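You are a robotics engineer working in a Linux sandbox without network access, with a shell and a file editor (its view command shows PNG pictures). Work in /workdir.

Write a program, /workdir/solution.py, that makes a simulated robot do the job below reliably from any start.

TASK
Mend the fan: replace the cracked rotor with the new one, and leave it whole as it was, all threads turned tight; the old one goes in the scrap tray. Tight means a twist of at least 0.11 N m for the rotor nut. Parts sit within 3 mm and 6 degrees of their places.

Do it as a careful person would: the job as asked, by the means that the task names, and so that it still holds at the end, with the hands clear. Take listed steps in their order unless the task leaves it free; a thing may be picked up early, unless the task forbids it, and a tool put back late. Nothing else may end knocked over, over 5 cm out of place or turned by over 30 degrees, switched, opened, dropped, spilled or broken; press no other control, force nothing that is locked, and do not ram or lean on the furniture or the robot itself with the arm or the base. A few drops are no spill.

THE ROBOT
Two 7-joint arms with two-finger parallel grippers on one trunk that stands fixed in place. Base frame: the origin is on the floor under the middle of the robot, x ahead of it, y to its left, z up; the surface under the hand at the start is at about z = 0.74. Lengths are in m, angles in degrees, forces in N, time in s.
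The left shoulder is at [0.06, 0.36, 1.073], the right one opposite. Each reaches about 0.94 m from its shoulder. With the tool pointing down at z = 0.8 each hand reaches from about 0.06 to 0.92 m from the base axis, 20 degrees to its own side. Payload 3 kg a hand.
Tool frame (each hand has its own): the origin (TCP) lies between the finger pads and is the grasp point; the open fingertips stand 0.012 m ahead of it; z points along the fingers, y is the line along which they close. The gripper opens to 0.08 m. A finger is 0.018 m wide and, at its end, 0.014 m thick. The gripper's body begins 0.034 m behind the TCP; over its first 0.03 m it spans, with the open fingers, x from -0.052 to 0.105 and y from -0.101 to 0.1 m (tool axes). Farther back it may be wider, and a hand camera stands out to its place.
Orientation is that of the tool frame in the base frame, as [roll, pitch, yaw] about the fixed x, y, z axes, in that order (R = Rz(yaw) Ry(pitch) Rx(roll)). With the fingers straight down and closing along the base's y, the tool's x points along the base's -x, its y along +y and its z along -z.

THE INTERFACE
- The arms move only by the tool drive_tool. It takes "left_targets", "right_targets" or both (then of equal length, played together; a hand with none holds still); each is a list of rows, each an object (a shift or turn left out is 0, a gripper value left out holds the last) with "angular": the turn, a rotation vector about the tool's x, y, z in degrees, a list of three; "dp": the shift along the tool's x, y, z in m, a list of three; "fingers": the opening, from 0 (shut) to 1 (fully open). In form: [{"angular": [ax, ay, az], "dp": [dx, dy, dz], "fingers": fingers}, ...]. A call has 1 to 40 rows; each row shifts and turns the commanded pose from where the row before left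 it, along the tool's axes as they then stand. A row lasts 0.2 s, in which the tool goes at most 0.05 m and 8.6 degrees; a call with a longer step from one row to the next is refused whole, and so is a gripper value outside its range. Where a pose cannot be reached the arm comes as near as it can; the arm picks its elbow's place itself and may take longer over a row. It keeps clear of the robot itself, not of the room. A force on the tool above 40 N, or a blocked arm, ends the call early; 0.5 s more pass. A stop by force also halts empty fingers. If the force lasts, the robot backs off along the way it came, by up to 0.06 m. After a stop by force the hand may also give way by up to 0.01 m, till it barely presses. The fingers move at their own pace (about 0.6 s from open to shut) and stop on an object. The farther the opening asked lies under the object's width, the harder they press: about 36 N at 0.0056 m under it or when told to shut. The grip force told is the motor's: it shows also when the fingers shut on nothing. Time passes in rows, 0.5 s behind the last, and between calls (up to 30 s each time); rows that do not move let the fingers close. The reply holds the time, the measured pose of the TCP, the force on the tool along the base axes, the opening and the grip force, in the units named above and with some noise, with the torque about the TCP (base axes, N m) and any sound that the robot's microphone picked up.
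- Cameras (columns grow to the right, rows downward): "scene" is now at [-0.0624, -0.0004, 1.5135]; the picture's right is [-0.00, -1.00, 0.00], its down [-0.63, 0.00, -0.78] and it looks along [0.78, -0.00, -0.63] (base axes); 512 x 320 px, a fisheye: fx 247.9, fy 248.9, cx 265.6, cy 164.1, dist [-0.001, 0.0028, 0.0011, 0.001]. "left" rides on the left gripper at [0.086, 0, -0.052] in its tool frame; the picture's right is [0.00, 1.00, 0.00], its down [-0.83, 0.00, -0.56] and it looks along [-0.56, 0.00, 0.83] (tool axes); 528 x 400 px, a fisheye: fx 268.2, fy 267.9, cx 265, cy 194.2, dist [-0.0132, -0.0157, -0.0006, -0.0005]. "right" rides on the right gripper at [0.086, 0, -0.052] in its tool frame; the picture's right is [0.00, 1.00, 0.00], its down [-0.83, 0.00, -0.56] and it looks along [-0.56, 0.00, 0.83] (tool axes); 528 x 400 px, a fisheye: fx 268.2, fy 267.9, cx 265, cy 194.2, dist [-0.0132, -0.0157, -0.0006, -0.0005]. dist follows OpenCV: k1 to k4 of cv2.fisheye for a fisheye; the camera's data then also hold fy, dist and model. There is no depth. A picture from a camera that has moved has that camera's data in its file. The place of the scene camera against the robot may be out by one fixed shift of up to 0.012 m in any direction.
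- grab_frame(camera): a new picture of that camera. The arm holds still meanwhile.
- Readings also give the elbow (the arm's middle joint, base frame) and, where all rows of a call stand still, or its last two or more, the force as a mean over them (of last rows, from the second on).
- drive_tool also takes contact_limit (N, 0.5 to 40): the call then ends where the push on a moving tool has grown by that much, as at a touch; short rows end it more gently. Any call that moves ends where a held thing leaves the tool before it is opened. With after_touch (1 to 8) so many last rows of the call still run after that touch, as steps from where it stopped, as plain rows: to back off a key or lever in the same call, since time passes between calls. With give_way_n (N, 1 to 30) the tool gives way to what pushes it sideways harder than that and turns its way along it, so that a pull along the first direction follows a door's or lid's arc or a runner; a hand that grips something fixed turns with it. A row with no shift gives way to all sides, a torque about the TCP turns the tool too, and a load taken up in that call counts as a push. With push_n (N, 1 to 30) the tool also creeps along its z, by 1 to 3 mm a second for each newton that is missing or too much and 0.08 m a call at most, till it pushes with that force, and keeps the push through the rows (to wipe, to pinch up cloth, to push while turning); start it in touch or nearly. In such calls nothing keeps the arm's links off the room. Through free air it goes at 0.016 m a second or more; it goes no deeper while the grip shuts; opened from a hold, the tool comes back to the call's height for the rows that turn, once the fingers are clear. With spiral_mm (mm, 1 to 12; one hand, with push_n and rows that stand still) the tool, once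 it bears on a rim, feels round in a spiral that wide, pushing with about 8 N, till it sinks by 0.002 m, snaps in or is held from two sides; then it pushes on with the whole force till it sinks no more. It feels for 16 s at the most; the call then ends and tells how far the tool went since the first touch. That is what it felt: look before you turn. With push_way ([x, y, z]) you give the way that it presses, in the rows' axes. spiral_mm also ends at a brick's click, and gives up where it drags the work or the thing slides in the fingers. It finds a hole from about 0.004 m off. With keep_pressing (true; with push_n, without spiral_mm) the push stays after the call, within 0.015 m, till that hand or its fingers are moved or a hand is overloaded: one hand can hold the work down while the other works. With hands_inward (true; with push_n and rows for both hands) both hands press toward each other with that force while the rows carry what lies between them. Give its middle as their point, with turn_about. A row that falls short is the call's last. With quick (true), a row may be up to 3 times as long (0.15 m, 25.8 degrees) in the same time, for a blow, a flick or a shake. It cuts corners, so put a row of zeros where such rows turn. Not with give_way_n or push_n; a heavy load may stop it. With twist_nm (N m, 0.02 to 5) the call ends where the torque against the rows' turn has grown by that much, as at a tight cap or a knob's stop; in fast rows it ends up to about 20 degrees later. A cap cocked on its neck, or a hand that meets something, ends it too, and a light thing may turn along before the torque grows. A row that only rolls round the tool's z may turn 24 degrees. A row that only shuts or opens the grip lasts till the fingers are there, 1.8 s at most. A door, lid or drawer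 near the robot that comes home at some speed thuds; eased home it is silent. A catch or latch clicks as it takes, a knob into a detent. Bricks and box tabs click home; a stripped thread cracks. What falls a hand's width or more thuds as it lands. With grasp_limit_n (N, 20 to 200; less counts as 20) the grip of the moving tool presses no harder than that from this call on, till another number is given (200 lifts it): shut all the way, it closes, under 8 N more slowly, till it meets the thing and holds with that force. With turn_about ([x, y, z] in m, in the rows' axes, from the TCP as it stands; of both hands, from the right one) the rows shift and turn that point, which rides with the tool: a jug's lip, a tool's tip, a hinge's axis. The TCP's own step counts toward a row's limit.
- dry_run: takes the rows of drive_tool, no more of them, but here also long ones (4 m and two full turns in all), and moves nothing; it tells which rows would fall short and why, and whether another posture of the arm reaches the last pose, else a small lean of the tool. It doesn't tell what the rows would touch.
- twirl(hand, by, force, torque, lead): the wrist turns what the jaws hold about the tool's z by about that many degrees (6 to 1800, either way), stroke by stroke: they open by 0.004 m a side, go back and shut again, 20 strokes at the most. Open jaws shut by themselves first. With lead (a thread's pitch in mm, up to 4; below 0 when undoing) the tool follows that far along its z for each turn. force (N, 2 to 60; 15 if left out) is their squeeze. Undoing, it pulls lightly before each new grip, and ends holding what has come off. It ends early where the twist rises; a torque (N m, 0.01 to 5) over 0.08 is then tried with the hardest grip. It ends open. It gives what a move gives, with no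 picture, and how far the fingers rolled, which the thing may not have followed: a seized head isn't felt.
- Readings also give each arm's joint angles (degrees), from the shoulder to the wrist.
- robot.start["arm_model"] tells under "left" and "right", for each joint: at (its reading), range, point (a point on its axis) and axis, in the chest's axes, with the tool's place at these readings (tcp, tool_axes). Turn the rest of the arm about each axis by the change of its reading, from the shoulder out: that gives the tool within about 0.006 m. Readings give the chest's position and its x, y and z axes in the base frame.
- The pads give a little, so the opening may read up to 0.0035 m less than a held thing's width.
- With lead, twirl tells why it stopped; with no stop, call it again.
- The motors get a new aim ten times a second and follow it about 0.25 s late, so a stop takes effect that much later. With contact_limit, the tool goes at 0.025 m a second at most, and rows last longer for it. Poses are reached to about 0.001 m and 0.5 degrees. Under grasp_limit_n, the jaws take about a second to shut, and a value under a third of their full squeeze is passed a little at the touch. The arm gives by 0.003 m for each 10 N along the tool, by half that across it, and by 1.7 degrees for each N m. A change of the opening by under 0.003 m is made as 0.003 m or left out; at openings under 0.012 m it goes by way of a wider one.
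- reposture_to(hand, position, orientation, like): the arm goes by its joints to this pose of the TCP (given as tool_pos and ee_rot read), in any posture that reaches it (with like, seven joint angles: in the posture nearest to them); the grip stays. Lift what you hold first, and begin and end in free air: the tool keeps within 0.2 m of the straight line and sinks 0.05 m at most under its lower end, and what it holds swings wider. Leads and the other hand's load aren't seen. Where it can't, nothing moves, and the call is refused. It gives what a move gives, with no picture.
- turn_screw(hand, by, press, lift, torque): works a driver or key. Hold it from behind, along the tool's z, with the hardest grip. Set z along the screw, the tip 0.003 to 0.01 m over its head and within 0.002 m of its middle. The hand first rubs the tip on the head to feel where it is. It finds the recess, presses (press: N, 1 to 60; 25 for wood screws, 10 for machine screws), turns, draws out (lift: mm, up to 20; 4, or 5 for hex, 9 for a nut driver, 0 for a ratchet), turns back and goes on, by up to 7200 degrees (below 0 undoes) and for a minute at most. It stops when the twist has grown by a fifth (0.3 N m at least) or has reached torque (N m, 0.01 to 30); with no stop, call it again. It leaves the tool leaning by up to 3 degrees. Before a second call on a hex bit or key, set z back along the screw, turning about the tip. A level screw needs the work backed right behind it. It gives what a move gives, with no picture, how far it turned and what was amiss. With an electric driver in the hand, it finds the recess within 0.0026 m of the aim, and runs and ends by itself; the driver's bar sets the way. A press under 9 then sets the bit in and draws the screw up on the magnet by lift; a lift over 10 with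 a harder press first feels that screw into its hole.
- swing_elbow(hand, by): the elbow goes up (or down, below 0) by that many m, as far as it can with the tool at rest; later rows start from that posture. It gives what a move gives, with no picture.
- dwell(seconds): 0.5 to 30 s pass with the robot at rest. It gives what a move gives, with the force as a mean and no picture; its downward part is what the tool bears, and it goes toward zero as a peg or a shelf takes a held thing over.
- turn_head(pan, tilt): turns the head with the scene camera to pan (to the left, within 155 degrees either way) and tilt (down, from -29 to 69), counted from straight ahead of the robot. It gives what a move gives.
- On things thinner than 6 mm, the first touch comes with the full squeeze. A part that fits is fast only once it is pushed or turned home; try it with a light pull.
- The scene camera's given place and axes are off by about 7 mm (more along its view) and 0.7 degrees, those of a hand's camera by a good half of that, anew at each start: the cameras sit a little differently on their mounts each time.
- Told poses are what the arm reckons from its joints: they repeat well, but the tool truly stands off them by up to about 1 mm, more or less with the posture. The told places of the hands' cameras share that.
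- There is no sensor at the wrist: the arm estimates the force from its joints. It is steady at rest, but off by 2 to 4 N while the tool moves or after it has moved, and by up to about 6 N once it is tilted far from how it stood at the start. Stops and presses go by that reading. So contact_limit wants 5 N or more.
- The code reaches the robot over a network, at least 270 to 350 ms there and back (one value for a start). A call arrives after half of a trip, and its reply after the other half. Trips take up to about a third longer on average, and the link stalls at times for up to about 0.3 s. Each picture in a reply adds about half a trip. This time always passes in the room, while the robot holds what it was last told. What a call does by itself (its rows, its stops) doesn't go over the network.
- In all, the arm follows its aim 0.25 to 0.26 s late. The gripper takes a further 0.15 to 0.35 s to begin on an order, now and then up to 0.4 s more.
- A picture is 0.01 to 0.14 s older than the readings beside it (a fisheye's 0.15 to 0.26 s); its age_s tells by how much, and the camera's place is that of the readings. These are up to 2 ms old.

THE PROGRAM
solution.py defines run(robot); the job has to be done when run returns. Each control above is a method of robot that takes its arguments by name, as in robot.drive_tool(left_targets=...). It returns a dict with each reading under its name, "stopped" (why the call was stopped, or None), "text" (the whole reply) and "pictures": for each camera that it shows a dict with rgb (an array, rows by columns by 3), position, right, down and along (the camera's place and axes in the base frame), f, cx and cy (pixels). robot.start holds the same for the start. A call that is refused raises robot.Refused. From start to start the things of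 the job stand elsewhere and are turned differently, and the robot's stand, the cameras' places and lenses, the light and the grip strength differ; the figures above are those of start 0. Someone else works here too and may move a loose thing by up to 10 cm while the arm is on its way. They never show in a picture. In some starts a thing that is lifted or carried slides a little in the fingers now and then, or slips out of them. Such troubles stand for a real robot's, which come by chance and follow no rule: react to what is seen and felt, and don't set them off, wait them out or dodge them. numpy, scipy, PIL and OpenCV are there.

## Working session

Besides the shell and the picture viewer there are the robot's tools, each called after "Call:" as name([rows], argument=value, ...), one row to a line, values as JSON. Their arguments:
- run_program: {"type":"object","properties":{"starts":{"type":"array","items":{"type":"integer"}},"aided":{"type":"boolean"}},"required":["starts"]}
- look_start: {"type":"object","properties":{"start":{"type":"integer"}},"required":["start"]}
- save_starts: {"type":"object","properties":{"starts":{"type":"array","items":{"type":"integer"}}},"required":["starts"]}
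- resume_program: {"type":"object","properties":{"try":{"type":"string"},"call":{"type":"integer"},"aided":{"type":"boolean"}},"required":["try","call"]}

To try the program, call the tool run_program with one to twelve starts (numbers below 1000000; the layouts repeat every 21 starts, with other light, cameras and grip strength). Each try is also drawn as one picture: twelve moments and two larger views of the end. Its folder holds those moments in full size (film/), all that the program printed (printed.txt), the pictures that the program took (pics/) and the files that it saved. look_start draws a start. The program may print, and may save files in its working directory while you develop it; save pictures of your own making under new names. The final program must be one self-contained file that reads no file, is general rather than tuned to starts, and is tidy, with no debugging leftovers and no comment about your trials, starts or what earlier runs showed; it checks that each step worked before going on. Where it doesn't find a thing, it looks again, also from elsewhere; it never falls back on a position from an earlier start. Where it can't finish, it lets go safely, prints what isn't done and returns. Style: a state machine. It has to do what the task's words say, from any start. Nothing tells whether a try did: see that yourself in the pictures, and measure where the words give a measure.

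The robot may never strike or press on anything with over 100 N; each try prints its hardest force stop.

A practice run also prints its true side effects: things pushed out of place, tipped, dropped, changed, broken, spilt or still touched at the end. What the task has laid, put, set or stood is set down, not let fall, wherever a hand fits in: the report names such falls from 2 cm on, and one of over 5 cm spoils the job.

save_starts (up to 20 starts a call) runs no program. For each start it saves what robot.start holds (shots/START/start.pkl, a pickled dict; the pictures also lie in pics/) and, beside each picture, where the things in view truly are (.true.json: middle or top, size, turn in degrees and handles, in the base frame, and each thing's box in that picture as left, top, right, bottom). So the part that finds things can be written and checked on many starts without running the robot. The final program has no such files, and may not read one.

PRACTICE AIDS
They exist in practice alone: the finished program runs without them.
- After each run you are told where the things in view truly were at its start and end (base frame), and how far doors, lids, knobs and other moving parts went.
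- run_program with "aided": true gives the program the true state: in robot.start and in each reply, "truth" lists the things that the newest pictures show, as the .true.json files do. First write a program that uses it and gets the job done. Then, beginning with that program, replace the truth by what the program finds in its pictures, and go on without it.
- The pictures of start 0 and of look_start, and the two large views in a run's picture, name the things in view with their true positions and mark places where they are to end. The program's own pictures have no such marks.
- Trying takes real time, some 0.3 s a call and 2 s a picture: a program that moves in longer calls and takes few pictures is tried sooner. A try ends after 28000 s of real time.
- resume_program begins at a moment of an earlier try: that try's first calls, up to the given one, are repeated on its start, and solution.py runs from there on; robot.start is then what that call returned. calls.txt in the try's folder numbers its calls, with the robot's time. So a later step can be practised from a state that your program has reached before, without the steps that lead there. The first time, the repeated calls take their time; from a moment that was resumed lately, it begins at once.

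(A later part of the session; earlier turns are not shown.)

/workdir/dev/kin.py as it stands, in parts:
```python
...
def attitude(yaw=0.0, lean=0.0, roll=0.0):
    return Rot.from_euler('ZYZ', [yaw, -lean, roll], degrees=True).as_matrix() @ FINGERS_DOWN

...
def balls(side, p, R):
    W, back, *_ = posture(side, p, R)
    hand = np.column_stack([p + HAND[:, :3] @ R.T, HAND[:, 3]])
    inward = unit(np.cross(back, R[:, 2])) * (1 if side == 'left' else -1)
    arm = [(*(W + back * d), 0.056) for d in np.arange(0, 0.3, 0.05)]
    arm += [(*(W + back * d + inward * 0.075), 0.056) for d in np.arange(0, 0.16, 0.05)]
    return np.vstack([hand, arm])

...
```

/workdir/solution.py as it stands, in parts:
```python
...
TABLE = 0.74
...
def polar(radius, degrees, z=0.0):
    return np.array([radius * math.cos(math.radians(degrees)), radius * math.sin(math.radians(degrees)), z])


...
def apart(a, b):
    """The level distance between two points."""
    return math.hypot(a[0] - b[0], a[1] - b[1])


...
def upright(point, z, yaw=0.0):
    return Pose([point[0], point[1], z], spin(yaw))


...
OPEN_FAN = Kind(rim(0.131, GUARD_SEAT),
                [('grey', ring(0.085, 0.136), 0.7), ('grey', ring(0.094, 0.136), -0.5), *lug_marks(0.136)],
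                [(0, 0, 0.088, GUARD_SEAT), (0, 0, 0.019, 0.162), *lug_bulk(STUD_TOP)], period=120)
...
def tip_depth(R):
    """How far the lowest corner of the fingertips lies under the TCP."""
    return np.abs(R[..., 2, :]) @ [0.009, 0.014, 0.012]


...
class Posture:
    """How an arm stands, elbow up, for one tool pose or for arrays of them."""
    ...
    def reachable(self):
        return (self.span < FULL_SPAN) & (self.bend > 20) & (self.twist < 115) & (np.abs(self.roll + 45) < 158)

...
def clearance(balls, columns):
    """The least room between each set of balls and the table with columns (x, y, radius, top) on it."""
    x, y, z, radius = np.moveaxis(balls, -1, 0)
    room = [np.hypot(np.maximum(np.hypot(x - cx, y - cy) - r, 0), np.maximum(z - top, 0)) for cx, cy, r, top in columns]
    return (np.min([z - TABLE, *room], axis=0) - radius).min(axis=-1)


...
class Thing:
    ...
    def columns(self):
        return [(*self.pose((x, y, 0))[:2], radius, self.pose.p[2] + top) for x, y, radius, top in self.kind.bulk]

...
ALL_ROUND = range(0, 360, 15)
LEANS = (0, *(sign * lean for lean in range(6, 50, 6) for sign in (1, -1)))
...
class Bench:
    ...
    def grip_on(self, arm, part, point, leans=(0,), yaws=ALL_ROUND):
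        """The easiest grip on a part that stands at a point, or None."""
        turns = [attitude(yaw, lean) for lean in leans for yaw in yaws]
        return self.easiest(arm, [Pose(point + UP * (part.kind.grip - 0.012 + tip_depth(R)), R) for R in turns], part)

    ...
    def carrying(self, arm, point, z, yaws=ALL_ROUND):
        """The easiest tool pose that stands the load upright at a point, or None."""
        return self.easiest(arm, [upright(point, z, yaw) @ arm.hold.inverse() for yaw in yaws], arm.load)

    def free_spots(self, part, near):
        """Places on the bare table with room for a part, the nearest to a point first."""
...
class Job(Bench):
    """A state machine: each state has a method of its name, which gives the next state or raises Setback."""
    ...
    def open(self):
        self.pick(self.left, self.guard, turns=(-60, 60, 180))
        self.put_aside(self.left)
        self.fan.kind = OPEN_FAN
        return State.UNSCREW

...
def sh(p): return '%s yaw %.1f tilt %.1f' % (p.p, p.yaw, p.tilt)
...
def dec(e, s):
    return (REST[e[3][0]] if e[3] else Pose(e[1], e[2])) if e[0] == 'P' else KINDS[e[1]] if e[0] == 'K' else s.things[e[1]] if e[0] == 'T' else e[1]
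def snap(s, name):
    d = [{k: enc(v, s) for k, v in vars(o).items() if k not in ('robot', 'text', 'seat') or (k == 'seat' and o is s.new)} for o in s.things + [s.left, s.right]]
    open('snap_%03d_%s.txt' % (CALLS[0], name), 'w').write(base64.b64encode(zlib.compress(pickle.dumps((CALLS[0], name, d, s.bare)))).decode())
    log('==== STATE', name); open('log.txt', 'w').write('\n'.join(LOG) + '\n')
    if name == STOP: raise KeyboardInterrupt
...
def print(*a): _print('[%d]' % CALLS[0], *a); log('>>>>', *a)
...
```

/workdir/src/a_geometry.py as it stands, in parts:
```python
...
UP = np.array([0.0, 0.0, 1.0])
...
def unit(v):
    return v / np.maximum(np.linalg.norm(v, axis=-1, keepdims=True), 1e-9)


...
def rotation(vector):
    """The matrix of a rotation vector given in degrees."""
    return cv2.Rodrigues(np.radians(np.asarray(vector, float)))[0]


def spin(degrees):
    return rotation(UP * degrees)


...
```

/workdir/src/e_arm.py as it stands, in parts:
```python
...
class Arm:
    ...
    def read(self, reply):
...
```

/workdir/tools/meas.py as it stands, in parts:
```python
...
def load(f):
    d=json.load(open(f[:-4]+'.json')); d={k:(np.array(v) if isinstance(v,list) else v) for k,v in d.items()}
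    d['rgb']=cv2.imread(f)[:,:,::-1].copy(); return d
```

View /workdir/runs/018_start4/film.png

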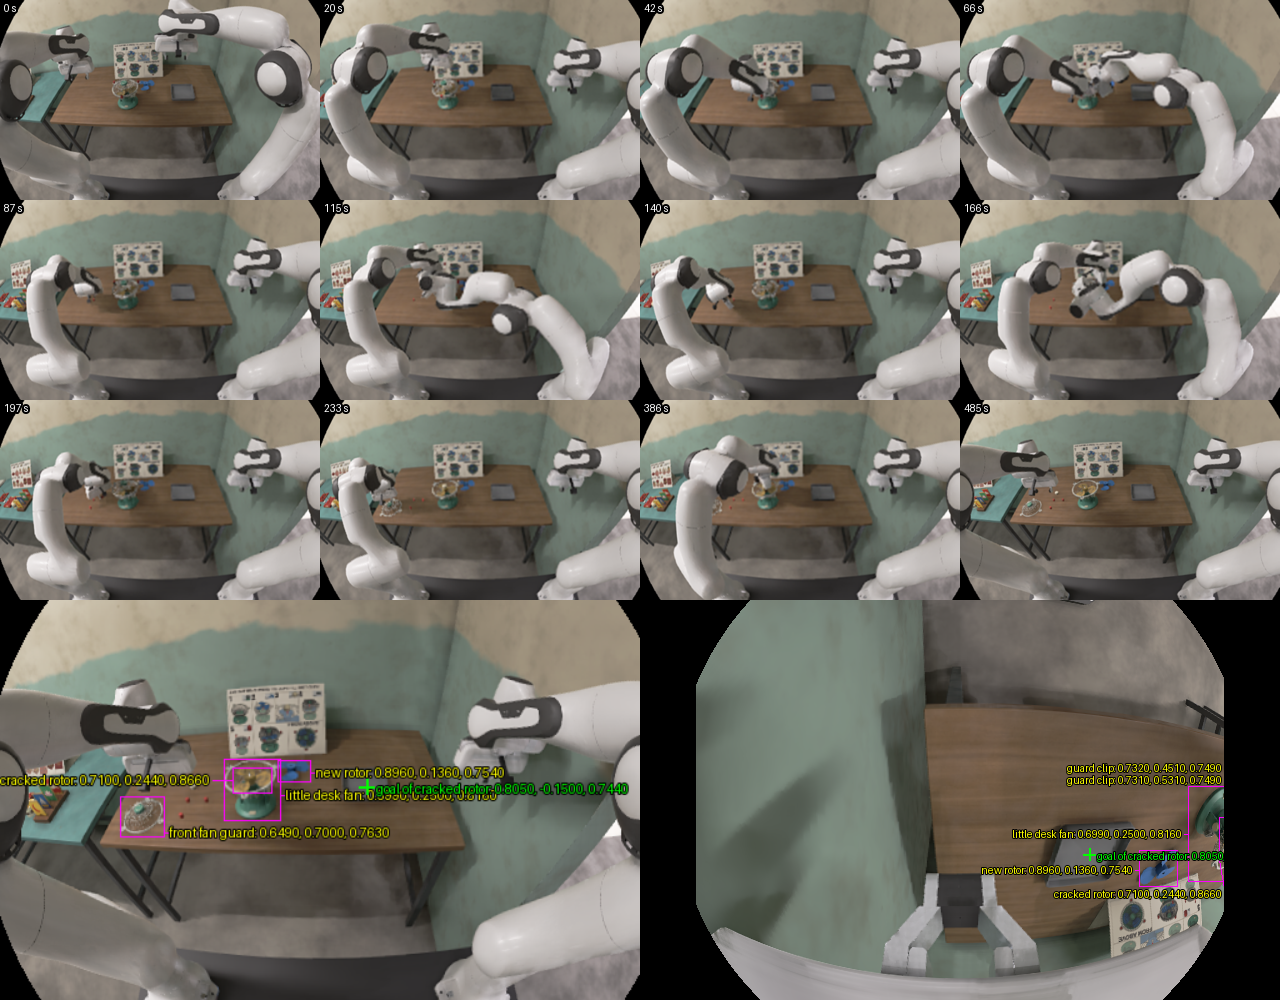

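```bash
cd /workdir && for s in 1 4 9; do echo "== $s"; grep -E 'hold |heard|mount' runs/018_start$s/log.txt | cut -c1-150; done; cat tools/vt.py; cat tools/t6.py
```

```text
== 1
      mount left [0.03, -2.41, 6.4] [-0.18, 0.01, 0.01] [0.7591 0.1011 0.74  ] yaw 0.4 tilt 0.0 q 0.84
37 87.5 L unclip.pull_off.move [0.6592,0.0998,0.9097] [-180.0,-12.1,-15.7] [0.4,-0.2,-2.2] Mz -0.27 o 0.0152 g 31.7 heard: pop
      hold clip [-1.3  0.3 16.6] d [1.9 0.3 1.4] [ 0.1 -0.3  0.4] [0.7669 0.39   0.7698] yaw -165.2 tilt 0.3 q 1.00
58 148.3 L unclip.pull_off.move [0.8073,0.1872,0.9093] [179.8,12.0,44.3] [-1.0,0.0,0.6] Mz -0.1 o 0.0152 g 32.3 heard: pop
      hold clip [ 4.3  0.1 17.5] d [1.4 0.1 1.7] [ 0.1 -0.3 -0.3] [0.7704 0.3112 0.7689] yaw 105.2 tilt 0.5 q 0.58
79 207.8 L unclip.pull_off.move [0.8098,0.017,0.9094] [179.8,-11.9,-42.7] [0.7,-0.6,-1.4] Mz -0.01 o 0.0152 g 31.9 heard: pop
      hold clip [-1.  -0.2 17.3] d [ 1.7 -0.2  1.4] [-0.1 -0.3 -0.5] [0.8294 0.453  0.7697] yaw 150.2 tilt 0.0 q 0.83
      hold guard [-1.4  0.9 49. ] d [-0.3  0.9  0.1] [-0.2 -0.3  0.1] [0.7096 0.5727 0.7715] yaw 74.9 tilt 0.6 q 0.87
      hold nut [ 1.4  0.3 14.3] d [ 1.5  0.3 -1.2] [ 0.2 -0.9  0. ] [0.6873 0.3897 0.7715] yaw -60.1 tilt 0.8 q 0.75
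      hold new rotor [ 0.6  1.1 27.5] d [ 0.5  1.1 -1.1] [ 0.6 -1.   0.7] [ 0.6493 -0.2088  0.77  ] yaw -0.6 tilt 1.4 q 0.80
== 4
      mount left [0.77, 1.89, -2.77] [-0.65, 0.13, 0.06] [0.7092 0.2502 0.74  ] yaw -0.2 tilt 0.0 q 0.81
28 65.6 L unclip.pull_off.move [0.6099,0.2501,0.9101] [-179.9,11.7,163.8] [-0.5,0.7,0.3] Mz -0.19 o 0.0147 g 34.7 heard: pop
      hold clip [ 3.5  0.  15.7] d [0. 0. 0.] [0. 0. 0.] [0.7295 0.5297 0.7703] yaw 30.2 tilt 0.3 q 0.37
51 125.0 L unclip.pull_off.move [0.7581,0.3358,0.9088] [179.8,11.9,59.8] [-1.3,1.8,0.2] Mz -0.04 o 0.015 g 35.3 heard: pop
      hold clip [ 5.7  0.1 16.5] d [2.2 0.1 0.6] [ 0.1 -1.3 -0.2] [0.6484 0.5318 0.77  ] yaw 75.4 tilt 1.3 q 1.00
73 181.3 L unclip.pull_off.move [0.7587,0.1646,0.9078] [179.9,-5.9,120.1] [-1.7,1.3,0.6] Mz -0.02 o 0.015 g 35.4 heard: pop
      hold clip [-2.3  0.2 14.9] d [-0.6  0.2  0.5] [0.1 0.1 0.2] [0.7325 0.4506 0.769 ] yaw 104.8 tilt 0.5 q 0.95
      hold guard [-0.4  1.  48. ] d [-0.6  1.  -0.2] [-0.1 -0.1  0.2] [0.6518 0.7114 0.7689] yaw 74.6 tilt 0.0 q 0.83
      hold nut [ 1.   0.3 14.4] d [ 0.9  0.3 -1.1] [ 0.2 -2.5  0. ] [0.8087 0.5308 0.7712] yaw -104.8 tilt 2.7 q 0.94
== 9
      mount left [-1.34, 2.36, -0.94] [-0.39, -0.15, -0.09] [0.71   0.1013 0.74  ] yaw 0.4 tilt 0.0 q 0.83
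25 57.9 L unclip.pull_off.move [0.6106,0.1013,0.9098] [-179.9,12.3,164.5] [-1.3,-0.4,1.4] Mz 0.19 o 0.0148 g 38.7 heard: pop
      hold clip [ 3.7  0.  16.1] d [0.5 0.  0.3] [ 0.  -0.3 -0.1] [0.73  0.391 0.77 ] yaw -14.6 tilt 0.5 q 0.55
47 113.4 L unclip.pull_off.move [0.7591,0.1878,0.9102] [-179.7,17.9,60.4] [-1.6,-0.3,0.6] Mz 0.16 o 0.0148 g 39.0 heard: pop
      hold clip [ 5.3 -0.1 17.6] d [ 1.4 -0.1  1.5] [-0.  -0.3  0.1] [0.7286 0.312  0.7702] yaw 75.4 tilt 0.1 q 0.58
69 169.7 L unclip.pull_off.move [0.7591,0.0165,0.9081] [179.8,0.1,120.9] [-1.9,-0.3,-0.4] Mz -0.06 o 0.0148 g 38.6 heard: pop
      hold clip [ 0.5  0.2 14.5] d [0.1 0.2 0.1] [ 0.1 -0.   0. ] [0.6508 0.3901 0.77  ] yaw 59.8 tilt 0.3 q 0.85
      hold guard [-0.1  1.1 48.4] d [-0.2  1.1 -0. ] [-0.2 -0.1  0.1] [0.6511 0.5711 0.7694] yaw 74.7 tilt 0.3 q 0.85
      hold nut [ 1.1  0.4 15.6] d [1.2 0.4 0.1] [ 0.2 -1.3  0.1] [0.8092 0.3905 0.7695] yaw -89.9 tilt 1.4 q 0.74
      hold new rotor [-0.1  0.  29.3] d [0. 0. 0.] [0. 0. 0.] [ 0.5897 -0.1507  0.7703] yaw 75.2 tilt 0.1 q 0.15
      hold cracked rotor [ 0.2 -0.1 28.8] d [ 0.3 -0.1 -0.4] [1.4 0.5 0.2] [0.5896 0.3099 0.7702] yaw 44.6 tilt 1.8 q 0.82
157 526.2 L mount.pick.move [0.5913,-0.1501,0.7895] [-180.0,0.0,166.0] [-2.8,-1.2,1.7] Mz 0.01 o 0.0372 g 38.6 
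      hold new rotor [ 0.4 -0.2 29. ] d [ 0.2 -0.2 -0.6] [ 0.4 -0.8 -0.1] [0.7093 0.102  0.9165] yaw 31.3 tilt 0.8 q 0.80
162 538.6 L mount.release.jaws [0.7096,0.102,0.8818] [179.9,-0.5,120.7] [-2.6,-1.5,3.4] Mz -0.1 o 0.0492 g 0.0 
163 539.9 L mount.release.move [0.7093,0.1018,0.9115] [179.9,-0.5,120.7] [-1.7,-0.3,1.4] Mz 0.07 o 0.0492 g 0.0 
import json,glob,sys,time
exec(''.join(open('/workdir/src/%s.py'%n).read() for n in ('a_geometry','b_shapes','c_vision')))
np.set_printoptions(suppress=True,precision=4,linewidth=200)
CAM=Pose([0.086,0,-0.052],np.column_stack([[0,1,0],[-math.cos(math.radians(34.2)),0,-math.sin(math.radians(34.2))],[-math.sin(math.radians(34.2)),0,math.cos(math.radians(34.2))]]))
def V(f,mount=Pose(),opening=0.08):
    d=json.load(open(f[:-4]+'.json')); d['rgb']=cv2.imread(f)[:,:,::-1].copy()
    told=Pose(d['position'],Rotation.from_matrix(np.column_stack([d[k] for k in ('right','down','along')])).as_matrix())
    v=View(d,told@CAM.inverse(),opening,mount); v.f=f; return v
def draw(v,shape,pose,S=2,crop=None):
    im=cv2.resize(v.picture['rgb'][:,:,::-1]*(0.6+0.4*v.clear[...,None]),None,fx=S,fy=S,interpolation=cv2.INTER_CUBIC).clip(0,255).astype(np.uint8)
    P,uv,n,sure=v.edges(shape,pose,1.5); q=v.project(pose(P)); m=np.abs(((q-uv)*n).sum(1))
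    for a,s,e in zip(q,sure[:,0],m):
        cv2.circle(im,tuple(int(x) for x in ((a+0.5)*S-0.5)*16),14,(0,255,0) if s>0.3 and e<0.9 else (255,0,255) if s>0.3 else (255,0,0),-1,cv2.LINE_AA,4)
    if crop and len(q):
        c=((q.min(0)+q.max(0))/2*S); h=int((q.max(0)-q.min(0)).max()*S*0.6)+8
        im=cv2.resize(cv2.getRectSubPix(im,(2*h,2*h),tuple(c)),(crop,crop))
    elif crop: im=cv2.resize(im,(crop,crop))
    cv2.putText(im,'/'.join(v.f.split('/')[-3::2]),(2,12),0,0.4,(0,255,255))
    return im
def sheet(ims,cols,name='a'):
    ims=list(ims)+[np.zeros_like(ims[0])]*(-len(ims)%cols)
    cv2.imwrite('/workdir/view/%s.png'%name,np.vstack([np.hstack(ims[i:i+cols]) for i in range(0,len(ims),cols)]))
def sh(p): return '%s yaw %.2f tilt %.2f'%(p.p,p.yaw,p.tilt)
def shm(m): return '%s %s'%((m.p*1000).round(2),Rotation.from_matrix(m.R).as_rotvec(degrees=True).round(2))
exec(open('/workdir/tools/vt.py').read()); exec(open('/workdir/src/d_reach.py').read().replace("Pose(holds.p[best], holds.R[best])))","Pose(holds.p[best], holds.R[best]),(strongest[best],room[best],skew+flip,lean,grip.span,grip.roll,holds.span[best],holds.roll[best],holds.bend[best],holds.twist[best],*spots[best,:2])))"))
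class Setback(Exception): pass
for C in [(0.71,0.1),(0.76,0.1),(0.71,0.15),(0.76,0.15),(0.71,0.2),(0.76,0.2),(0.71,0.25),(0.76,0.25)]:
    C=np.array([*C,TABLE]); cols=[(C[0]+x,C[1]+y,r,TABLE+t) for x,y,r,t in SHUT_FAN.bulk]
    for st in STUDS:
        t=time.time(); g,h,info=plan_pull(C,C+st+UP*CLIP_SEAT,cols); t1=time.time()
        w=plan_approach(g,h+UP*0.01,cols)
        way=postures('right', route('right', REST['right'], w, step=0.015))
        print(C[:2],round(bearing(st)),np.array(info).round(3),'way %.3f'%gap(way.balls(),Posture('left',g.p,g.R).balls()).min(),(~way.reachable()).sum(),'%.1f %.1f'%(t1-t,time.time()-t1))
```

```bash
cd /workdir && cat > /tmp/a.py <<'EOF'
import sys; sys.path.insert(0,'/workdir')
from solution import *
import builtins; print=builtins.print
fan=Thing('fan',OPEN_FAN,None,upright((0.71,0.25),TABLE))
for side in ('left','right'):
  for lean in (0,12,18,24,30,36,42,48):
    out=[]
    for yaw in range(-90,91,15):
      best=None
      for roll in (0,180):
        R=attitude(yaw,lean,roll)
        st=Posture(side,np.array([0.896,0.136,TABLE+0.029-0.012+tip_depth(R)]),R)
        c=clearance(st.balls()[:-2],fan.columns())
        if st.reachable() and (best is None or c>best): best=c
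      out.append('  - ' if best is None else '%4d'%(best*1000))
    print(side,lean,' '.join(out))
EOF
python3 /tmp/a.py; python3 - <<'EOF'
import pickle
d=pickle.load(open('/workdir/shots/4/start.pkl','rb'))
import pprint; pprint.pprint(d['arm_model'],width=200,compact=True)
EOF
cat dev/kin.py | head -60
```

```text
left 0   -    -    -    -    -    -    -    -    -    -    -    -    - 
left 12   -    -    -    -    -    -    -    -    -    -    -    -    - 
left 18   -    -    -    -    -    -    -    -    -    -    -    -    - 
left 24   -    -    -    -    -    -    -    -    -    -    -    -    - 
left 30   -    -    -    -   -24  -25  -26   -    -    -    -    -    - 
left 36   -    -    -   -21   -    -    -   -25   -    -    -    -    - 
left 42   -    -    -   -30   -    -    -   -30   -    -    -    -    - 
left 48   -    -    -   -40   -    -    -   -45   -    -    -    -    - 
right 0   -    -    -    -    -    -    -    -    -    -    -    -    - 
right 12   -    -    -    -    -    -    -    -    -    -    -    -    - 
right 18   -    -    -    -    -    -    -    -    -    -    -    -    - 
right 24   -    -    -    -    -    -    -    -    -    -    -    -    - 
right 30   -    -    -    -    -    -    -    -    -    -    -    -    - 
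right 36   -    -    -    -    -    -    -    -    -    -    -    -    - 
right 42   -    -    -    -    -    -    -    -    -    -    -    -    - 
right 48   -    -    -    -    -    -    -    -    -    -    -    -    - 
{'left': {'at': [-11.01, -10.92, 1.47, 127.45, 0.24, 63.56, -9.78],
          'axis': [[0.0, 0.0, -1.0], [-0.1909, 0.9816, 0.0], [0.1859, 0.0362, -0.9819], [-0.1662, 0.9861, 0.0048], [-0.8818, -0.1508, 0.4468], [-0.1681, 0.9858, 0.0011], [0.0019, -0.0008, 1.0]],
          'point': [[0.06, 0.36, 0.0], [0.06, 0.36, 0.0], [0.0013, 0.3486, 0.3103], [0.0811, 0.362, 0.3259], [0.4562, 0.4257, 0.2281], [0.4562, 0.4257, 0.2281], [0.5427, 0.4405, 0.121]],
          'range': [[-164.0, 164.0], [-99.0, 99.0], [-164.0, 164.0], [6.0, 174.0], [-164.0, 164.0], [-33.0, 179.0], [-209.0, 119.0]],
          'slides': [False, False, False, False, False, False, False],
          'tcp': [0.5425, 0.4406, 0.021],
          'tool_axes': [[-1.0, 0.0018, 0.0019], [0.0018, 1.0, 0.0008], [-0.0019, 0.0008, -1.0]]},
 'right': {'at': [24.07, 9.39, 4.76, 93.83, -0.79, 76.76, 28.95],
           'axis': [[0.0, 0.0, 1.0], [-0.4078, 0.9131, 0.0], [0.149, 0.0665, 0.9866], [-0.4812, 0.8765, 0.0136], [0.8519, 0.4713, -0.2282], [-0.484, 0.875, 0.0001], [0.0008, 0.0005, -1.0]],
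           'point': [[0.06, -0.36, 0.0], [0.06, -0.36, 0.0], [0.1071, -0.339, 0.3118], [0.1783, -0.2996, 0.2984], [0.5225, -0.1106, 0.291], [0.5225, -0.1106, 0.291], [0.5996, -0.0679, 0.1841]],
           'range': [[-164.0, 164.0], [-99.0, 99.0], [-164.0, 164.0], [6.0, 174.0], [-164.0, 164.0], [-33.0, 179.0], [-209.0, 119.0]],
           'slides': [False, False, False, False, False, False, False],
           'tcp': [0.5997, -0.0678, 0.0841],
           'tool_axes': [[-1.0, -0.0001, -0.0008], [-0.0001, 1.0, 0.0005], [0.0008, 0.0005, -1.0]]}}
import math
import numpy as np
from scipy.spatial.transform import Rotation as Rot

UP = np.array([0.0, 0.0, 1.0])
SHOULDER = {'left': np.array([0.06, 0.36, 1.073]), 'right': np.array([0.06, -0.36, 1.073])}
FINGERS_DOWN = np.diag([-1.0, 1.0, -1.0])

def unit(v):
    return v / np.maximum(np.linalg.norm(v, axis=-1, keepdims=True), 1e-9)
def polar(r, a, z=0.0):
    return np.array([r * math.cos(math.radians(a)), r * math.sin(math.radians(a)), z])
def bearing(v):
    return math.degrees(math.atan2(v[1], v[0]))
def wrap(a, period=360.0):
    return (a + period / 2) % period - period / 2
def turn(axis, degrees):
    return Rot.from_euler(axis, degrees, degrees=True).as_matrix()
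def attitude(yaw=0.0, lean=0.0, roll=0.0):
    return Rot.from_euler('ZYZ', [yaw, -lean, roll], degrees=True).as_matrix() @ FINGERS_DOWN

def posture(side, p, R):
    S = SHOULDER[side]; z = R[:, 2]
    flange = p - 0.207 * z
    back = unit(S - flange)
    for _ in range(3):
        offset = unit(back - (back @ z) * z)
        W = flange + 0.088 * offset
        span = np.linalg.norm(S - W); line = (S - W) / span
        rise = math.acos(min(1.0, (span ** 2 + 0.3928 ** 2 - 0.3266 ** 2) / (2 * span * 0.3928))) + math.radians(12.1)
        back = line * math.cos(rise) + unit(UP - line[2] * line) * math.sin(rise)
    roll = math.degrees(math.atan2(offset @ R[:, 1], offset @ R[:, 0])) * (1 if side == 'left' else -1)
    bend = math.degrees(math.acos(np.clip(-back @ z, -1, 1)))
    return W, back, span, bend, wrap(roll + 45) - 45

HAND = np.array([(0, y, z, 0.027) for y in np.linspace(-0.08, 0.08, 7) for z in (-0.056, -0.085)]
    + [(0, y, -0.025, 0.018) for y in (-0.022, 0.022)]
    + [(x, y, -0.122, 0.025) for x in (-0.015, 0.015) for y in (-0.07, 0.07)]
    + [(0.093, 0, -0.063, 0.021), (0.06, 0, -0.08, 0.015), (-0.032, 0, -0.062, 0.028)]
    + [(0, 0, z, 0.048) for z in (-0.13, -0.17, -0.21, -0.25)])

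def balls(side, p, R):
    W, back, *_ = posture(side, p, R)
    hand = np.column_stack([p + HAND[:, :3] @ R.T, HAND[:, 3]])
    inward = unit(np.cross(back, R[:, 2])) * (1 if side == 'left' else -1)
    arm = [(*(W + back * d), 0.056) for d in np.arange(0, 0.3, 0.05)]
    arm += [(*(W + back * d + inward * 0.075), 0.056) for d in np.arange(0, 0.16, 0.05)]
    return np.vstack([hand, arm])

def gap(a, b):
    return (np.linalg.norm(a[:, None, :3] - b[None, :, :3], axis=2) - a[:, None, 3] - b[None, :, 3]).min()
```

```bash
cd /workdir && python3 tools/t6.py; cat > /tmp/a.py <<'EOF'
import sys,json,glob; sys.path.insert(0,'/workdir')
from solution import *
import builtins; print=builtins.print
for s in range(21):
    T={}
    for f in glob.glob(f'shots/{s}/pics/*.true.json'):
        d=json.load(open(f))
        for t in (d if isinstance(d,list) else d.get('things',d)):
            if 'centre' in t: T[t['name']]=t
    r=T['new rotor']; c=np.array(T['rotor nut']['centre'] if 'rotor nut' in T else np.array(T['front fan guard']['centre'])+[0.011,0,0])
    p=np.array(r['centre'])-polar(0.007,r['yaw'])
    fan=Thing('fan',OPEN_FAN,None,upright(c,TABLE)); out=[]
    for side in ('left','right'):
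        best=None
        for lean in LEANS:
            Rs=np.array([attitude(y,lean) for y in ALL_ROUND])
            st=Posture(side,np.array([[p[0],p[1],TABLE+0.017+tip_depth(R)] for R in Rs]),Rs)
            if (st.reachable()&(clearance(st.balls()[:,:-2],fan.columns())>0.006)).any(): best=lean; break
        out.append(best)
    print(s,c[:2],p[:2].round(3),r['yaw'],'d %.3f'%apart(p,c),out)
EOF
python3 /tmp/a.py
```

```text
[0.71 0.1 ] 180 [  29.       0.023  164.      12.       0.481   13.073    0.596 -173.233   70.662   93.064   -0.05    -0.042] way 0.021 0 3.5 0.3
[0.71 0.1 ] 60 [  29.       0.027  180.      18.       0.655 -118.315    0.696  -28.775   57.334   44.847    0.039    0.014] way 0.022 0 3.9 0.4
[0.71 0.1 ] -60 [  23.5      0.03   -16.       6.       0.679  -53.25     0.565 -181.796   61.007  107.181   -0.05    -0.042] way 0.025 0 1.7 0.4
[0.76 0.1 ] 180 [  29.       0.021  -16.     -12.       0.526 -169.933    0.632 -168.451   69.919   91.953   -0.05    -0.042] way 0.018 0 3.7 0.3
[0.76 0.1 ] 60 [  29.       0.031  164.      12.       0.707 -127.833    0.673   79.659   37.521   83.01    -0.011    0.064] way 0.030 0 3.8 0.4
[0.76 0.1 ] -60 [  19.25     0.019  196.     -12.       0.699 -202.388    0.647  -73.607   71.546   89.768   -0.065    0.   ] way 0.014 0 1.0 0.4
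[0.71 0.15] 180 [  29.       0.027  164.      12.       0.461    6.993    0.62  -170.034   69.816   92.668   -0.05    -0.042] way 0.025 0 3.3 0.4
[0.71 0.15] 60 [  29.       0.025  180.      18.       0.649 -122.036    0.701  -34.262   46.026   26.374    0.039    0.014] way 0.018 0 3.8 0.4
[0.71 0.15] -60 [  23.5      0.035    0.       0.       0.672  -37.091    0.591 -165.044   59.937  105.866   -0.05    -0.042] way 0.029 0 1.9 0.4
[0.76 0.15] 180 [  29.       0.024  164.      12.       0.508    4.511    0.655 -164.777   69.174   91.208   -0.05    -0.042] way 0.022 0 3.2 0.3
[0.76 0.15] 60 [  29.       0.023  180.      18.       0.698 -119.568    0.707  -53.154   41.239   17.307   -0.007    0.041] way 0.022 0 3.2 0.4
[0.76 0.15] -60 [  23.5      0.025  -16.       6.       0.706  -57.499    0.626 -169.744   58.131  104.214   -0.05    -0.042] way 0.019 0 1.0 0.4
[0.71 0.2 ] 180 [  29.       0.028  164.      12.       0.445    0.273    0.646 -161.188   63.326   84.875   -0.05    -0.042] way 0.026 0 3.0 0.3
[0.71 0.2 ] 60 [  29.       0.026  180.      18.       0.647 -125.615    0.689   20.385   35.851   60.746   -0.007    0.041] way 0.019 0 3.4 0.4
[0.71 0.2 ] -60 [  26.5      0.02     0.      -6.       0.671  -37.987    0.606 -151.652   40.214  113.386   -0.033   -0.056] way 0.013 0 2.0 0.4
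[0.76 0.2 ] 180 [  29.       0.027  164.      12.       0.493   -1.54     0.68  -159.961   68.484   89.935   -0.05    -0.042] way 0.026 0 2.5 0.4
[0.76 0.2 ] 60 [  27.       0.03   180.      12.       0.685 -121.052    0.705  -21.705   30.707   28.923   -0.021    0.036] way 0.022 0 2.7 0.4
[0.76 0.2 ] -60 [  23.5      0.033    0.       0.       0.701  -41.857    0.652 -174.147   57.048  102.078   -0.05    -0.042] way 0.027 0 1.2 0.4
[0.71 0.25] 180 [  29.       0.028  164.      12.       0.433   -6.94     0.675 -148.51    58.253   72.071   -0.05    -0.042] way 0.026 0 2.7 0.4
[0.71 0.25] 60 [  27.       0.036  180.      12.       0.635 -126.246    0.708   34.543   39.248   54.838   -0.021    0.036] way 0.028 0 3.0 0.4
[0.71 0.25] -60 [ 26.5     0.031   0.     -6.      0.655 -41.264   0.649  -0.898  50.071  95.202  -0.033  -0.056] way 0.026 0 1.8 0.4
[0.76 0.25] 180 [  29.       0.028  164.      12.       0.482   -7.966    0.706 -147.586   64.287   79.291   -0.05    -0.042] way 0.026 0 1.6 0.4
[0.76 0.25] 60 [ 23.5     0.042   0.      0.      0.662  61.868   0.703  71.738  32.729 114.995  -0.05    0.042] way 0.026 7 1.7 0.4
[0.76 0.25] -60 [ 26.5     0.029   0.     -6.      0.703 -43.051   0.665 -32.998  43.398 114.866  -0.033  -0.056] way 0.013 0 1.1 0.4
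0 [0.71 0.15] [ 0.751 -0.037] 89.0 d 0.191 [12, 0]
1 [0.76 0.1 ] [ 0.768 -0.113] 13.0 d 0.213 [24, 0]
2 [0.71 0.1 ] [ 0.762 -0.098] 177.0 d 0.205 [30, 0]
3 [0.71 0.1 ] [ 0.759 -0.109] 121.0 d 0.215 [24, 0]
4 [0.71 0.25] [0.903 0.136] 177.0 d 0.224 [None, None]
5 [0.71 0.2 ] [0.698 0.012] -99.0 d 0.188 [0, 0]
6 [0.76 0.1 ] [ 0.695 -0.099] 88.0 d 0.209 [0, 0]
7 [0.71 0.2 ] [ 0.815 -0.003] -73.0 d 0.229 [18, 18]
8 [0.71 0.15] [ 0.843 -0.068] -93.0 d 0.256 [None, 18]
9 [0.71 0.1 ] [ 0.809 -0.117] 77.0 d 0.239 [None, 0]
10 [0.71 0.15] [ 0.838 -0.065] 172.0 d 0.250 [None, 18]
11 [0.76 0.15] [ 0.811 -0.042] 179.0 d 0.199 [36, 12]
12 [0.71 0.1 ] [ 0.758 -0.092] -2.0 d 0.198 [30, 0]
13 [0.76 0.25] [0.744 0.063] -79.0 d 0.188 [0, 6]
14 [0.71 0.2 ] [ 0.7   -0.006] -20.0 d 0.206 [0, 0]
15 [0.76 0.2 ] [ 0.717 -0.023] 98.0 d 0.227 [0, 0]
16 [0.71 0.15] [ 0.679 -0.053] -40.0 d 0.205 [0, 0]
17 [0.71 0.15] [ 0.723 -0.057] -177.0 d 0.207 [0, 0]
18 [0.71 0.15] [ 0.809 -0.044] 13.0 d 0.218 [None, 12]
19 [0.71 0.15] [ 0.645 -0.03 ] -91.0 d 0.191 [0, 0]
20 [0.71 0.2 ] [ 0.778 -0.   ] -71.0 d 0.212 [6, 6]
```

```bash
cd /workdir && cat > /tmp/a.py <<'EOF'
import sys,json,glob,pickle,zlib,base64,cv2,numpy as np
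ims=[]
for r in ['015_start0','018_start1','018_start4','018_start9','018_start13']:
    f=sorted(glob.glob(f'/workdir/runs/{r}/snap_*UNCLIP.txt'))[0]
    c,n,d,bare=pickle.loads(zlib.decompress(base64.b64decode(open(f).read())))
    ims.append(cv2.cvtColor((bare[::-1,::-1]*200+30).astype(np.uint8),cv2.COLOR_GRAY2BGR))
top=np.hstack(ims)
fs=sorted(glob.glob('/workdir/runs/018_start1/pics/*.png'))[:10]
print(fs)
p=[cv2.resize(cv2.imread(f),(261,198)) for f in fs]
cv2.imwrite('/workdir/view/a.png',np.vstack([top,np.hstack(p[:5]),np.hstack(p[5:])]))
EOF
python3 /tmp/a.py; grep -v '^      T' runs/018_start1/log.txt | head -30 | cut -c1-150; grep -h -A3 'dry_run' dev/*.py | head -20; grep -rh -i 'would' runs/00*/printed.txt | cut -c1-300 | head -5
```

```text
['/workdir/runs/018_start1/pics/000_left.png', '/workdir/runs/018_start1/pics/000_right.png', '/workdir/runs/018_start1/pics/000_scene.png', '/workdir/runs/018_start1/pics/001_right.png', '/workdir/runs/018_start1/pics/002_left.png', '/workdir/runs/018_start1/pics/006_left.png', '/workdir/runs/018_start1/pics/008_left.png', '/workdir/runs/018_start1/pics/011_left.png', '/workdir/runs/018_start1/pics/013_left.png', '/workdir/runs/018_start1/pics/016_left.png']
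==== STATE SURVEY
1 grab_frame right 
      spot scrap tray True [ 0.8531 -0.3015  0.74  ] yaw -0.2 tilt 0.0 q 0.97
      spot new rotor True [ 0.7668 -0.1125  0.74  ] yaw 12.6 tilt 0.0 q 1.00
2 grab_frame left 
      spot fan False  q 0.58
3 3.9 R use.travel.move [0.4995,-0.4199,1.0396] [-180.0,0.0,-179.9] [0.7,-0.1,1.1] Mz -0.02 o 0.0799 g 0.0 
4 6.2 L look_at.travel.move [0.5952,0.3032,1.0596] [-179.9,-0.1,173.8] [-0.2,-0.1,-1.0] Mz -0.15 o 0.0799 g 0.0 
5 grab_frame left 
      spot fan False  q 0.35
6 10.2 L look_at.travel.move [0.5992,0.0135,1.0594] [-179.8,0.2,147.3] [0.1,0.4,-0.4] Mz 0.03 o 0.0799 g 0.1 
7 grab_frame left 
      spot fan False  q 0.40
8 14.6 L look_at.travel.move [0.7552,0.3509,1.0597] [180.0,-0.3,179.3] [2.2,-0.2,-0.5] Mz 0.02 o 0.0799 g 0.0 
9 grab_frame left 
      spot fan True [0.7599 0.0964 0.74  ] yaw -0.5 tilt 0.0 q 0.52
10 18.4 L look_at.travel.move [0.7365,0.1051,1.0] [-179.7,-0.1,159.4] [0.0,-1.0,-2.7] Mz -0.04 o 0.0799 g 0.1 
11 grab_frame left 
      spot fan False [0.7599 0.0964 0.74  ] yaw -0.5 tilt 0.0 q 0.40
      spot fan False [0.7599 0.0964 0.74  ] yaw -0.5 tilt 0.0 q 0.40
12 22.2 L look_at.travel.move [0.5951,0.3025,1.0594] [180.0,-0.2,174.0] [1.2,-0.7,-0.1] Mz -0.12 o 0.0799 g 0.1 
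13 grab_frame left 
      spot fan False [0.7599 0.0964 0.74  ] yaw -0.5 tilt 0.0 q 0.24
14 26.2 L look_at.travel.move [0.5992,0.0132,1.06] [-179.7,0.0,147.5] [0.1,-1.1,-0.9] Mz -0.05 o 0.0799 g 0.2 
15 grab_frame left 
      spot fan False [0.7599 0.0964 0.74  ] yaw -0.5 tilt 0.0 q 0.44
16 30.6 L look_at.travel.move [0.7553,0.3502,1.0594] [-179.8,0.1,179.1] [0.2,-0.2,-0.5] Mz -0.1 o 0.0799 g 0.0 
17 grab_frame left 
      spot fan True [0.7597 0.0961 0.74  ] yaw -0.8 tilt 0.0 q 0.52
18 34.7 L look_at.travel.move [0.7448,0.0752,0.9894] [-180.0,-0.2,-125.8] [0.7,-1.3,-0.2] Mz -0.13 o 0.0799 g 0.0 
    r = A.r.dry_run(**{A.side + '_targets': rows})
    print('DRY', np.round(p, 3), r['text'])
def pol(r, a): return np.array([r * math.cos(math.radians(a)), r * math.sin(math.radians(a)), 0])
--
    r = A.r.dry_run(**{A.side + '_targets': rows})
    print('DRY', np.round(p, 3), {k: v for k, v in r.items() if k not in ('truth',)})
def run(robot):
    L = Arm(robot, 'left'); Rt = Arm(robot, 'right')
DRY [0.67 0.1  0.93] {'stopped': None, 'text': 'right hand would fall short: row 2 (row 2: the arm would meet the other arm; short by 0.009 m and 0.0 degrees; no clear posture reaches the last pose from here; it does with the tool turned by [15.0, 0.0, 0.0] degrees about the base axes)', 'right hand
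DRY [0.66 0.1  0.93] {'stopped': None, 'text': 'right hand would fall short: row 2 (row 2: the arm would meet the other arm; short by 0.021 m and 0.0 degrees; no clear posture reaches the last pose from here; it does with the tool turned by [15.0, 0.0, 0.0] degrees about the base axes)', 'right hand
      ['left hand out of reach, approached as far as the arm can: row 5 (row 5: the arm would meet the other arm; short by 0.019 m and 0.0 degrees)']
      ['right hand out of reach, approached as far as the arm can: row 4 (row 4: the arm would meet the other arm; short by 0.021 m and 0.0 degrees)', 'stops so far: 1, the hardest at 42 N', 'stopped in row 5 (right hand): the force on the tool passed its limit at 42 N (the readings are from after t
      ['left hand out of reach, approached as far as the arm can: row 3 (row 3: the arm would meet the other arm; short by 0.006 m and 0.0 degrees)', 'stops so far: 1, the hardest at 42 N']
```

View /workdir/view/a.png

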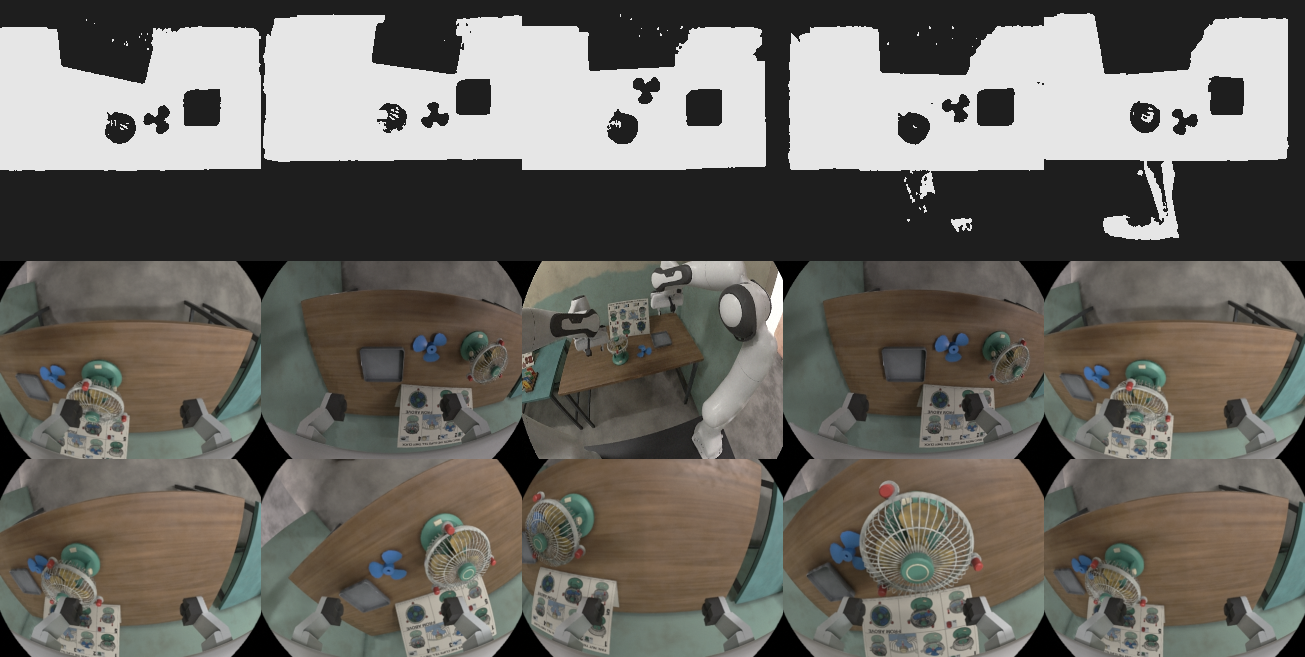

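```bash
cd /workdir && cat > tools/snap.py <<'EOF'
import sys,json,glob,time; sys.path.insert(0,'/workdir')
import solution
from solution import *
import builtins; print=builtins.print
class Fake:
    start=pickle.load(open('/workdir/shots/0/start.pkl','rb')); Refused=Exception
def load(f):
    job=Job(Fake())
    c,name,d,job.bare=pickle.loads(zlib.decompress(base64.b64decode(open(glob.glob('/workdir/runs/'+f)[0]).read())))
    for o,e in zip(job.things+[job.left,job.right],d):
        for k,v in e.items(): setattr(o,k,dec(v,job))
    return job
EOF
cat > /tmp/a.py <<'EOF'
exec(open('/workdir/tools/snap.py').read())
j=load('018_start1/snap_133*')
for t in j.things: print(t.name,sh(t.pose))
print(sh(j.right.pose), sh(j.right.hold))
for s in j.free_spots(j.new,j.fan.pose.p+(-0.15,-0.25,0))[:12]:
    print(s,bool(j.carrying(j.right,s,TABLE)),bool(j.grip_on(j.left,j.new,s)))
EOF
python3 /tmp/a.py; grep -v '^      T' runs/018_start1/log.txt | grep -A16 -m1 'STATE FETCH' | cut -c1-150; grep -h DRY runs/00*/printed.txt | cut -c1-600 | sed -n '1p;$p'
```

```text
fan [0.7594 0.1011 0.74  ] yaw 1.5 tilt 0.0
scrap tray [ 0.8531 -0.3015  0.74  ] yaw -0.2 tilt 0.0
guard [0.7101 0.5716 0.74  ] yaw 74.9 tilt 0.0
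nut [0.6897 0.3902 0.74  ] yaw -60.1 tilt 0.0
cracked rotor [0.7591 0.1011 0.852 ] yaw 0.4 tilt 0.0
new rotor [ 0.7658 -0.1107  0.7598] yaw 12.5 tilt 0.0
clip [0.7692 0.3896 0.74  ] yaw -165.2 tilt 0.0
clip [0.7712 0.3106 0.74  ] yaw 105.2 tilt 0.0
clip [0.8307 0.451  0.74  ] yaw 150.2 tilt 0.0
[ 0.766  -0.1106  0.7884] yaw 27.4 tilt 179.9 [0.0001 0.     0.0286] yaw -14.9 tilt 179.9
[ 0.65 -0.21  0.74] True False
[ 0.65 -0.23  0.74] True False
[ 0.65 -0.25  0.74] True False
[ 0.65 -0.27  0.74] True False
[ 0.65 -0.29  0.74] True False
[ 0.65 -0.31  0.74] True False
[ 0.65 -0.33  0.74] True False
[ 0.65 -0.35  0.74] True False
[ 0.65 -0.37  0.74] True False
[ 0.65 -0.39  0.74] True False
[ 0.67 -0.39  0.74] True False
[ 0.65 -0.41  0.74] True False
==== STATE FETCH
125 497.4 L use.travel.move [0.4988,0.4194,1.04] [179.9,-0.2,180.0] [0.2,-1.0,-0.6] Mz -0.12 o 0.0407 g 0.0 
126 501.1 R look_at.travel.move [0.7417,-0.1209,0.9986] [-180.0,0.0,-160.9] [0.1,1.1,1.1] Mz 0.02 o 0.0799 g 0.1 
127 grab_frame right 
      spot new rotor True [ 0.7662 -0.1117  0.74  ] yaw 12.5 tilt 0.0 q 1.00
128 504.6 R pick.travel.move [0.7653,-0.1101,0.8077] [-180.0,-0.1,-152.6] [0.4,-0.8,1.0] Mz 0.05 o 0.0588 g 0.1 
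129 grab_frame right 
      spot new rotor True [ 0.7665 -0.111   0.74  ] yaw 12.5 tilt 0.0 q 0.66
130 506.7 R pick.settle.move [0.7663,-0.1106,0.7887] [-180.0,-0.1,-152.6] [0.2,2.1,1.9] Mz 0.12 o 0.0588 g 0.0 
131 508.5 R pick.sink.feel [0.7665,-0.1105,0.7685] [-180.0,-0.1,-152.6] [0.0,2.6,2.6] Mz 0.13 o 0.0588 g 0.0 
132 510.6 R pick.grasp.jaws [0.7665,-0.1105,0.7686] [-180.0,-0.1,-152.6] [0.0,2.5,2.3] Mz 0.13 o 0.0363 g 32.2 
133 512.2 R ferry.pick.move [0.766,-0.1106,0.7884] [-180.0,-0.1,-152.6] [-0.9,1.7,0.1] Mz -0.03 o 0.0363 g 31.9 
>>>> While trying to bring the new rotor within reach: there is no room to pass the new rotor on.
==== STATE FETCH
>>>> While trying to bring the new rotor within reach: there is no room to pass the new rotor on.
==== STATE FETCH
>>>> While trying to bring the new rotor within reach: there is no room to pass the new rotor on.
DRY [ 0.73 -0.03  0.98] {'stopped': None, 'text': 'every row is in reach', 'every row is in reach': '', 'pictures': {}}
DRY [0.66 0.1  0.93] {'stopped': None, 'text': 'right hand would fall short: row 2 (row 2: the arm would meet the other arm; short by 0.021 m and 0.0 degrees; no clear posture reaches the last pose from here; it does with the tool turned by [15.0, 0.0, 0.0] degrees about the base axes)', 'right hand would fall short': 'row 2 (row 2: the arm would meet the other arm; short by 0.021 m and 0.0 degrees; no clear posture reaches the last pose from here; it does with the tool turned by [15.0, 0.0, 0.0] degrees about the base axes)', 'pictures': {}}
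```

```bash
cd /workdir && cat > /tmp/a.py <<'EOF'
exec(open('/workdir/tools/snap.py').read())
fan=Thing('fan',OPEN_FAN,None,upright((0.71,0.25),TABLE))
rot=upright((0.903,0.136),TABLE,177)
for skew in (0,15,30,40,50):
  for side_lean in (-10,0,10):
    out=[]
    for lean in range(-42,43,6):
      best=None
      for flip in (0,180):
        R=rot.R@spin(skew)@rotation([side_lean,0,0])@attitude(0,lean,flip)
        st=Posture('left',rot((0.047,0,0.001+tip_depth(R))),R)
        c=clearance(st.balls()[:-2],fan.columns())
        if st.reachable() and (best is None or c>best): best=c
      out.append('  - ' if best is None else '%4d'%(best*1000))
    print(skew,side_lean,' '.join(out))
print('hub grips, fan shifted')
for sx,sy in ((0,0),(0,0.04),(-0.03,0.03),(-0.04,0),(-0.03,0.06),(0,0.08)):
    fan=Thing('fan',OPEN_FAN,None,upright((0.71+sx,0.25+sy),TABLE))
    Rs=np.array([attitude(y,l,f) for y in range(-90,90,5) for l in range(20,55,2) for f in (0,180)])
    for short in (0,0.008):
      st=Posture('left',np.array([rot.p+UP*(0.019+tip_depth(R))-unit(R[:,2]*[1,1,0])*short for R in Rs]),Rs)
      c=np.where(st.reachable(),clearance(st.balls()[:,:-2],fan.columns()),-1)
      print(sx,sy,short,c.max().round(3))
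EOF
python3 /tmp/a.py
```

```text
0 -10   -    -   -22  -10   -6   -    -    -    -    -    -    -    -    -    - 
0 0   -    -    -   -21   -9   -    -    -    -    -    -    -    -    -    - 
0 10   -    -    -   -25  -12   -7   -    -    -    -    -    -    -    -    - 
15 -10  -25  -25  -20  -10   -    -    -    -    -    -    -    -    -    -    - 
15 0   -    -   -25  -23  -15   -    -    -    -    -    -    -    -    -    - 
15 10   -    -    -   -26  -25  -18   -    -    -    -    -    -    -    -    - 
30 -10  -21  -20   -    -    -    -    -    -    -    -    -    -    -    -    - 
30 0  -26  -25  -25  -25  -14   -    -    -    -    -    -    -    -    -    - 
30 10  -34  -30  -27  -27  -25  -25   -    -    -    -    -    -    -    -    - 
40 -10   -    -    -    -    -    -    -    -    -    -    -    -    -    -    - 
40 0  -27  -27  -21  -25   -    -    -    -    -    -    -    -    -    -    - 
40 10  -27  -27  -27  -27  -27  -25   -    -    -    -    -    -    -    -    - 
50 -10   -    -    -    -    -    -    -    -    -    -    -    -    -    -    - 
50 0   -    -    -    -    -    -    -    -    -    -    -    -    -    -    - 
50 10  -27  -27  -27  -26  -25  -25   -    -    -    -    -    -    -    -    - 
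hub grips, fan shifted
0 0 0 -0.029
0 0 0.008 -0.019
0 0.04 0 -0.009
0 0.04 0.008 0.008
-0.03 0.03 0 -0.029
-0.03 0.03 0.008 -0.012
-0.04 0 0 -0.034
-0.04 0 0.008 -0.023
-0.03 0.06 0 -0.001
-0.03 0.06 0.008 0.016
0 0.08 0 0.023
0 0.08 0.008 0.03
```

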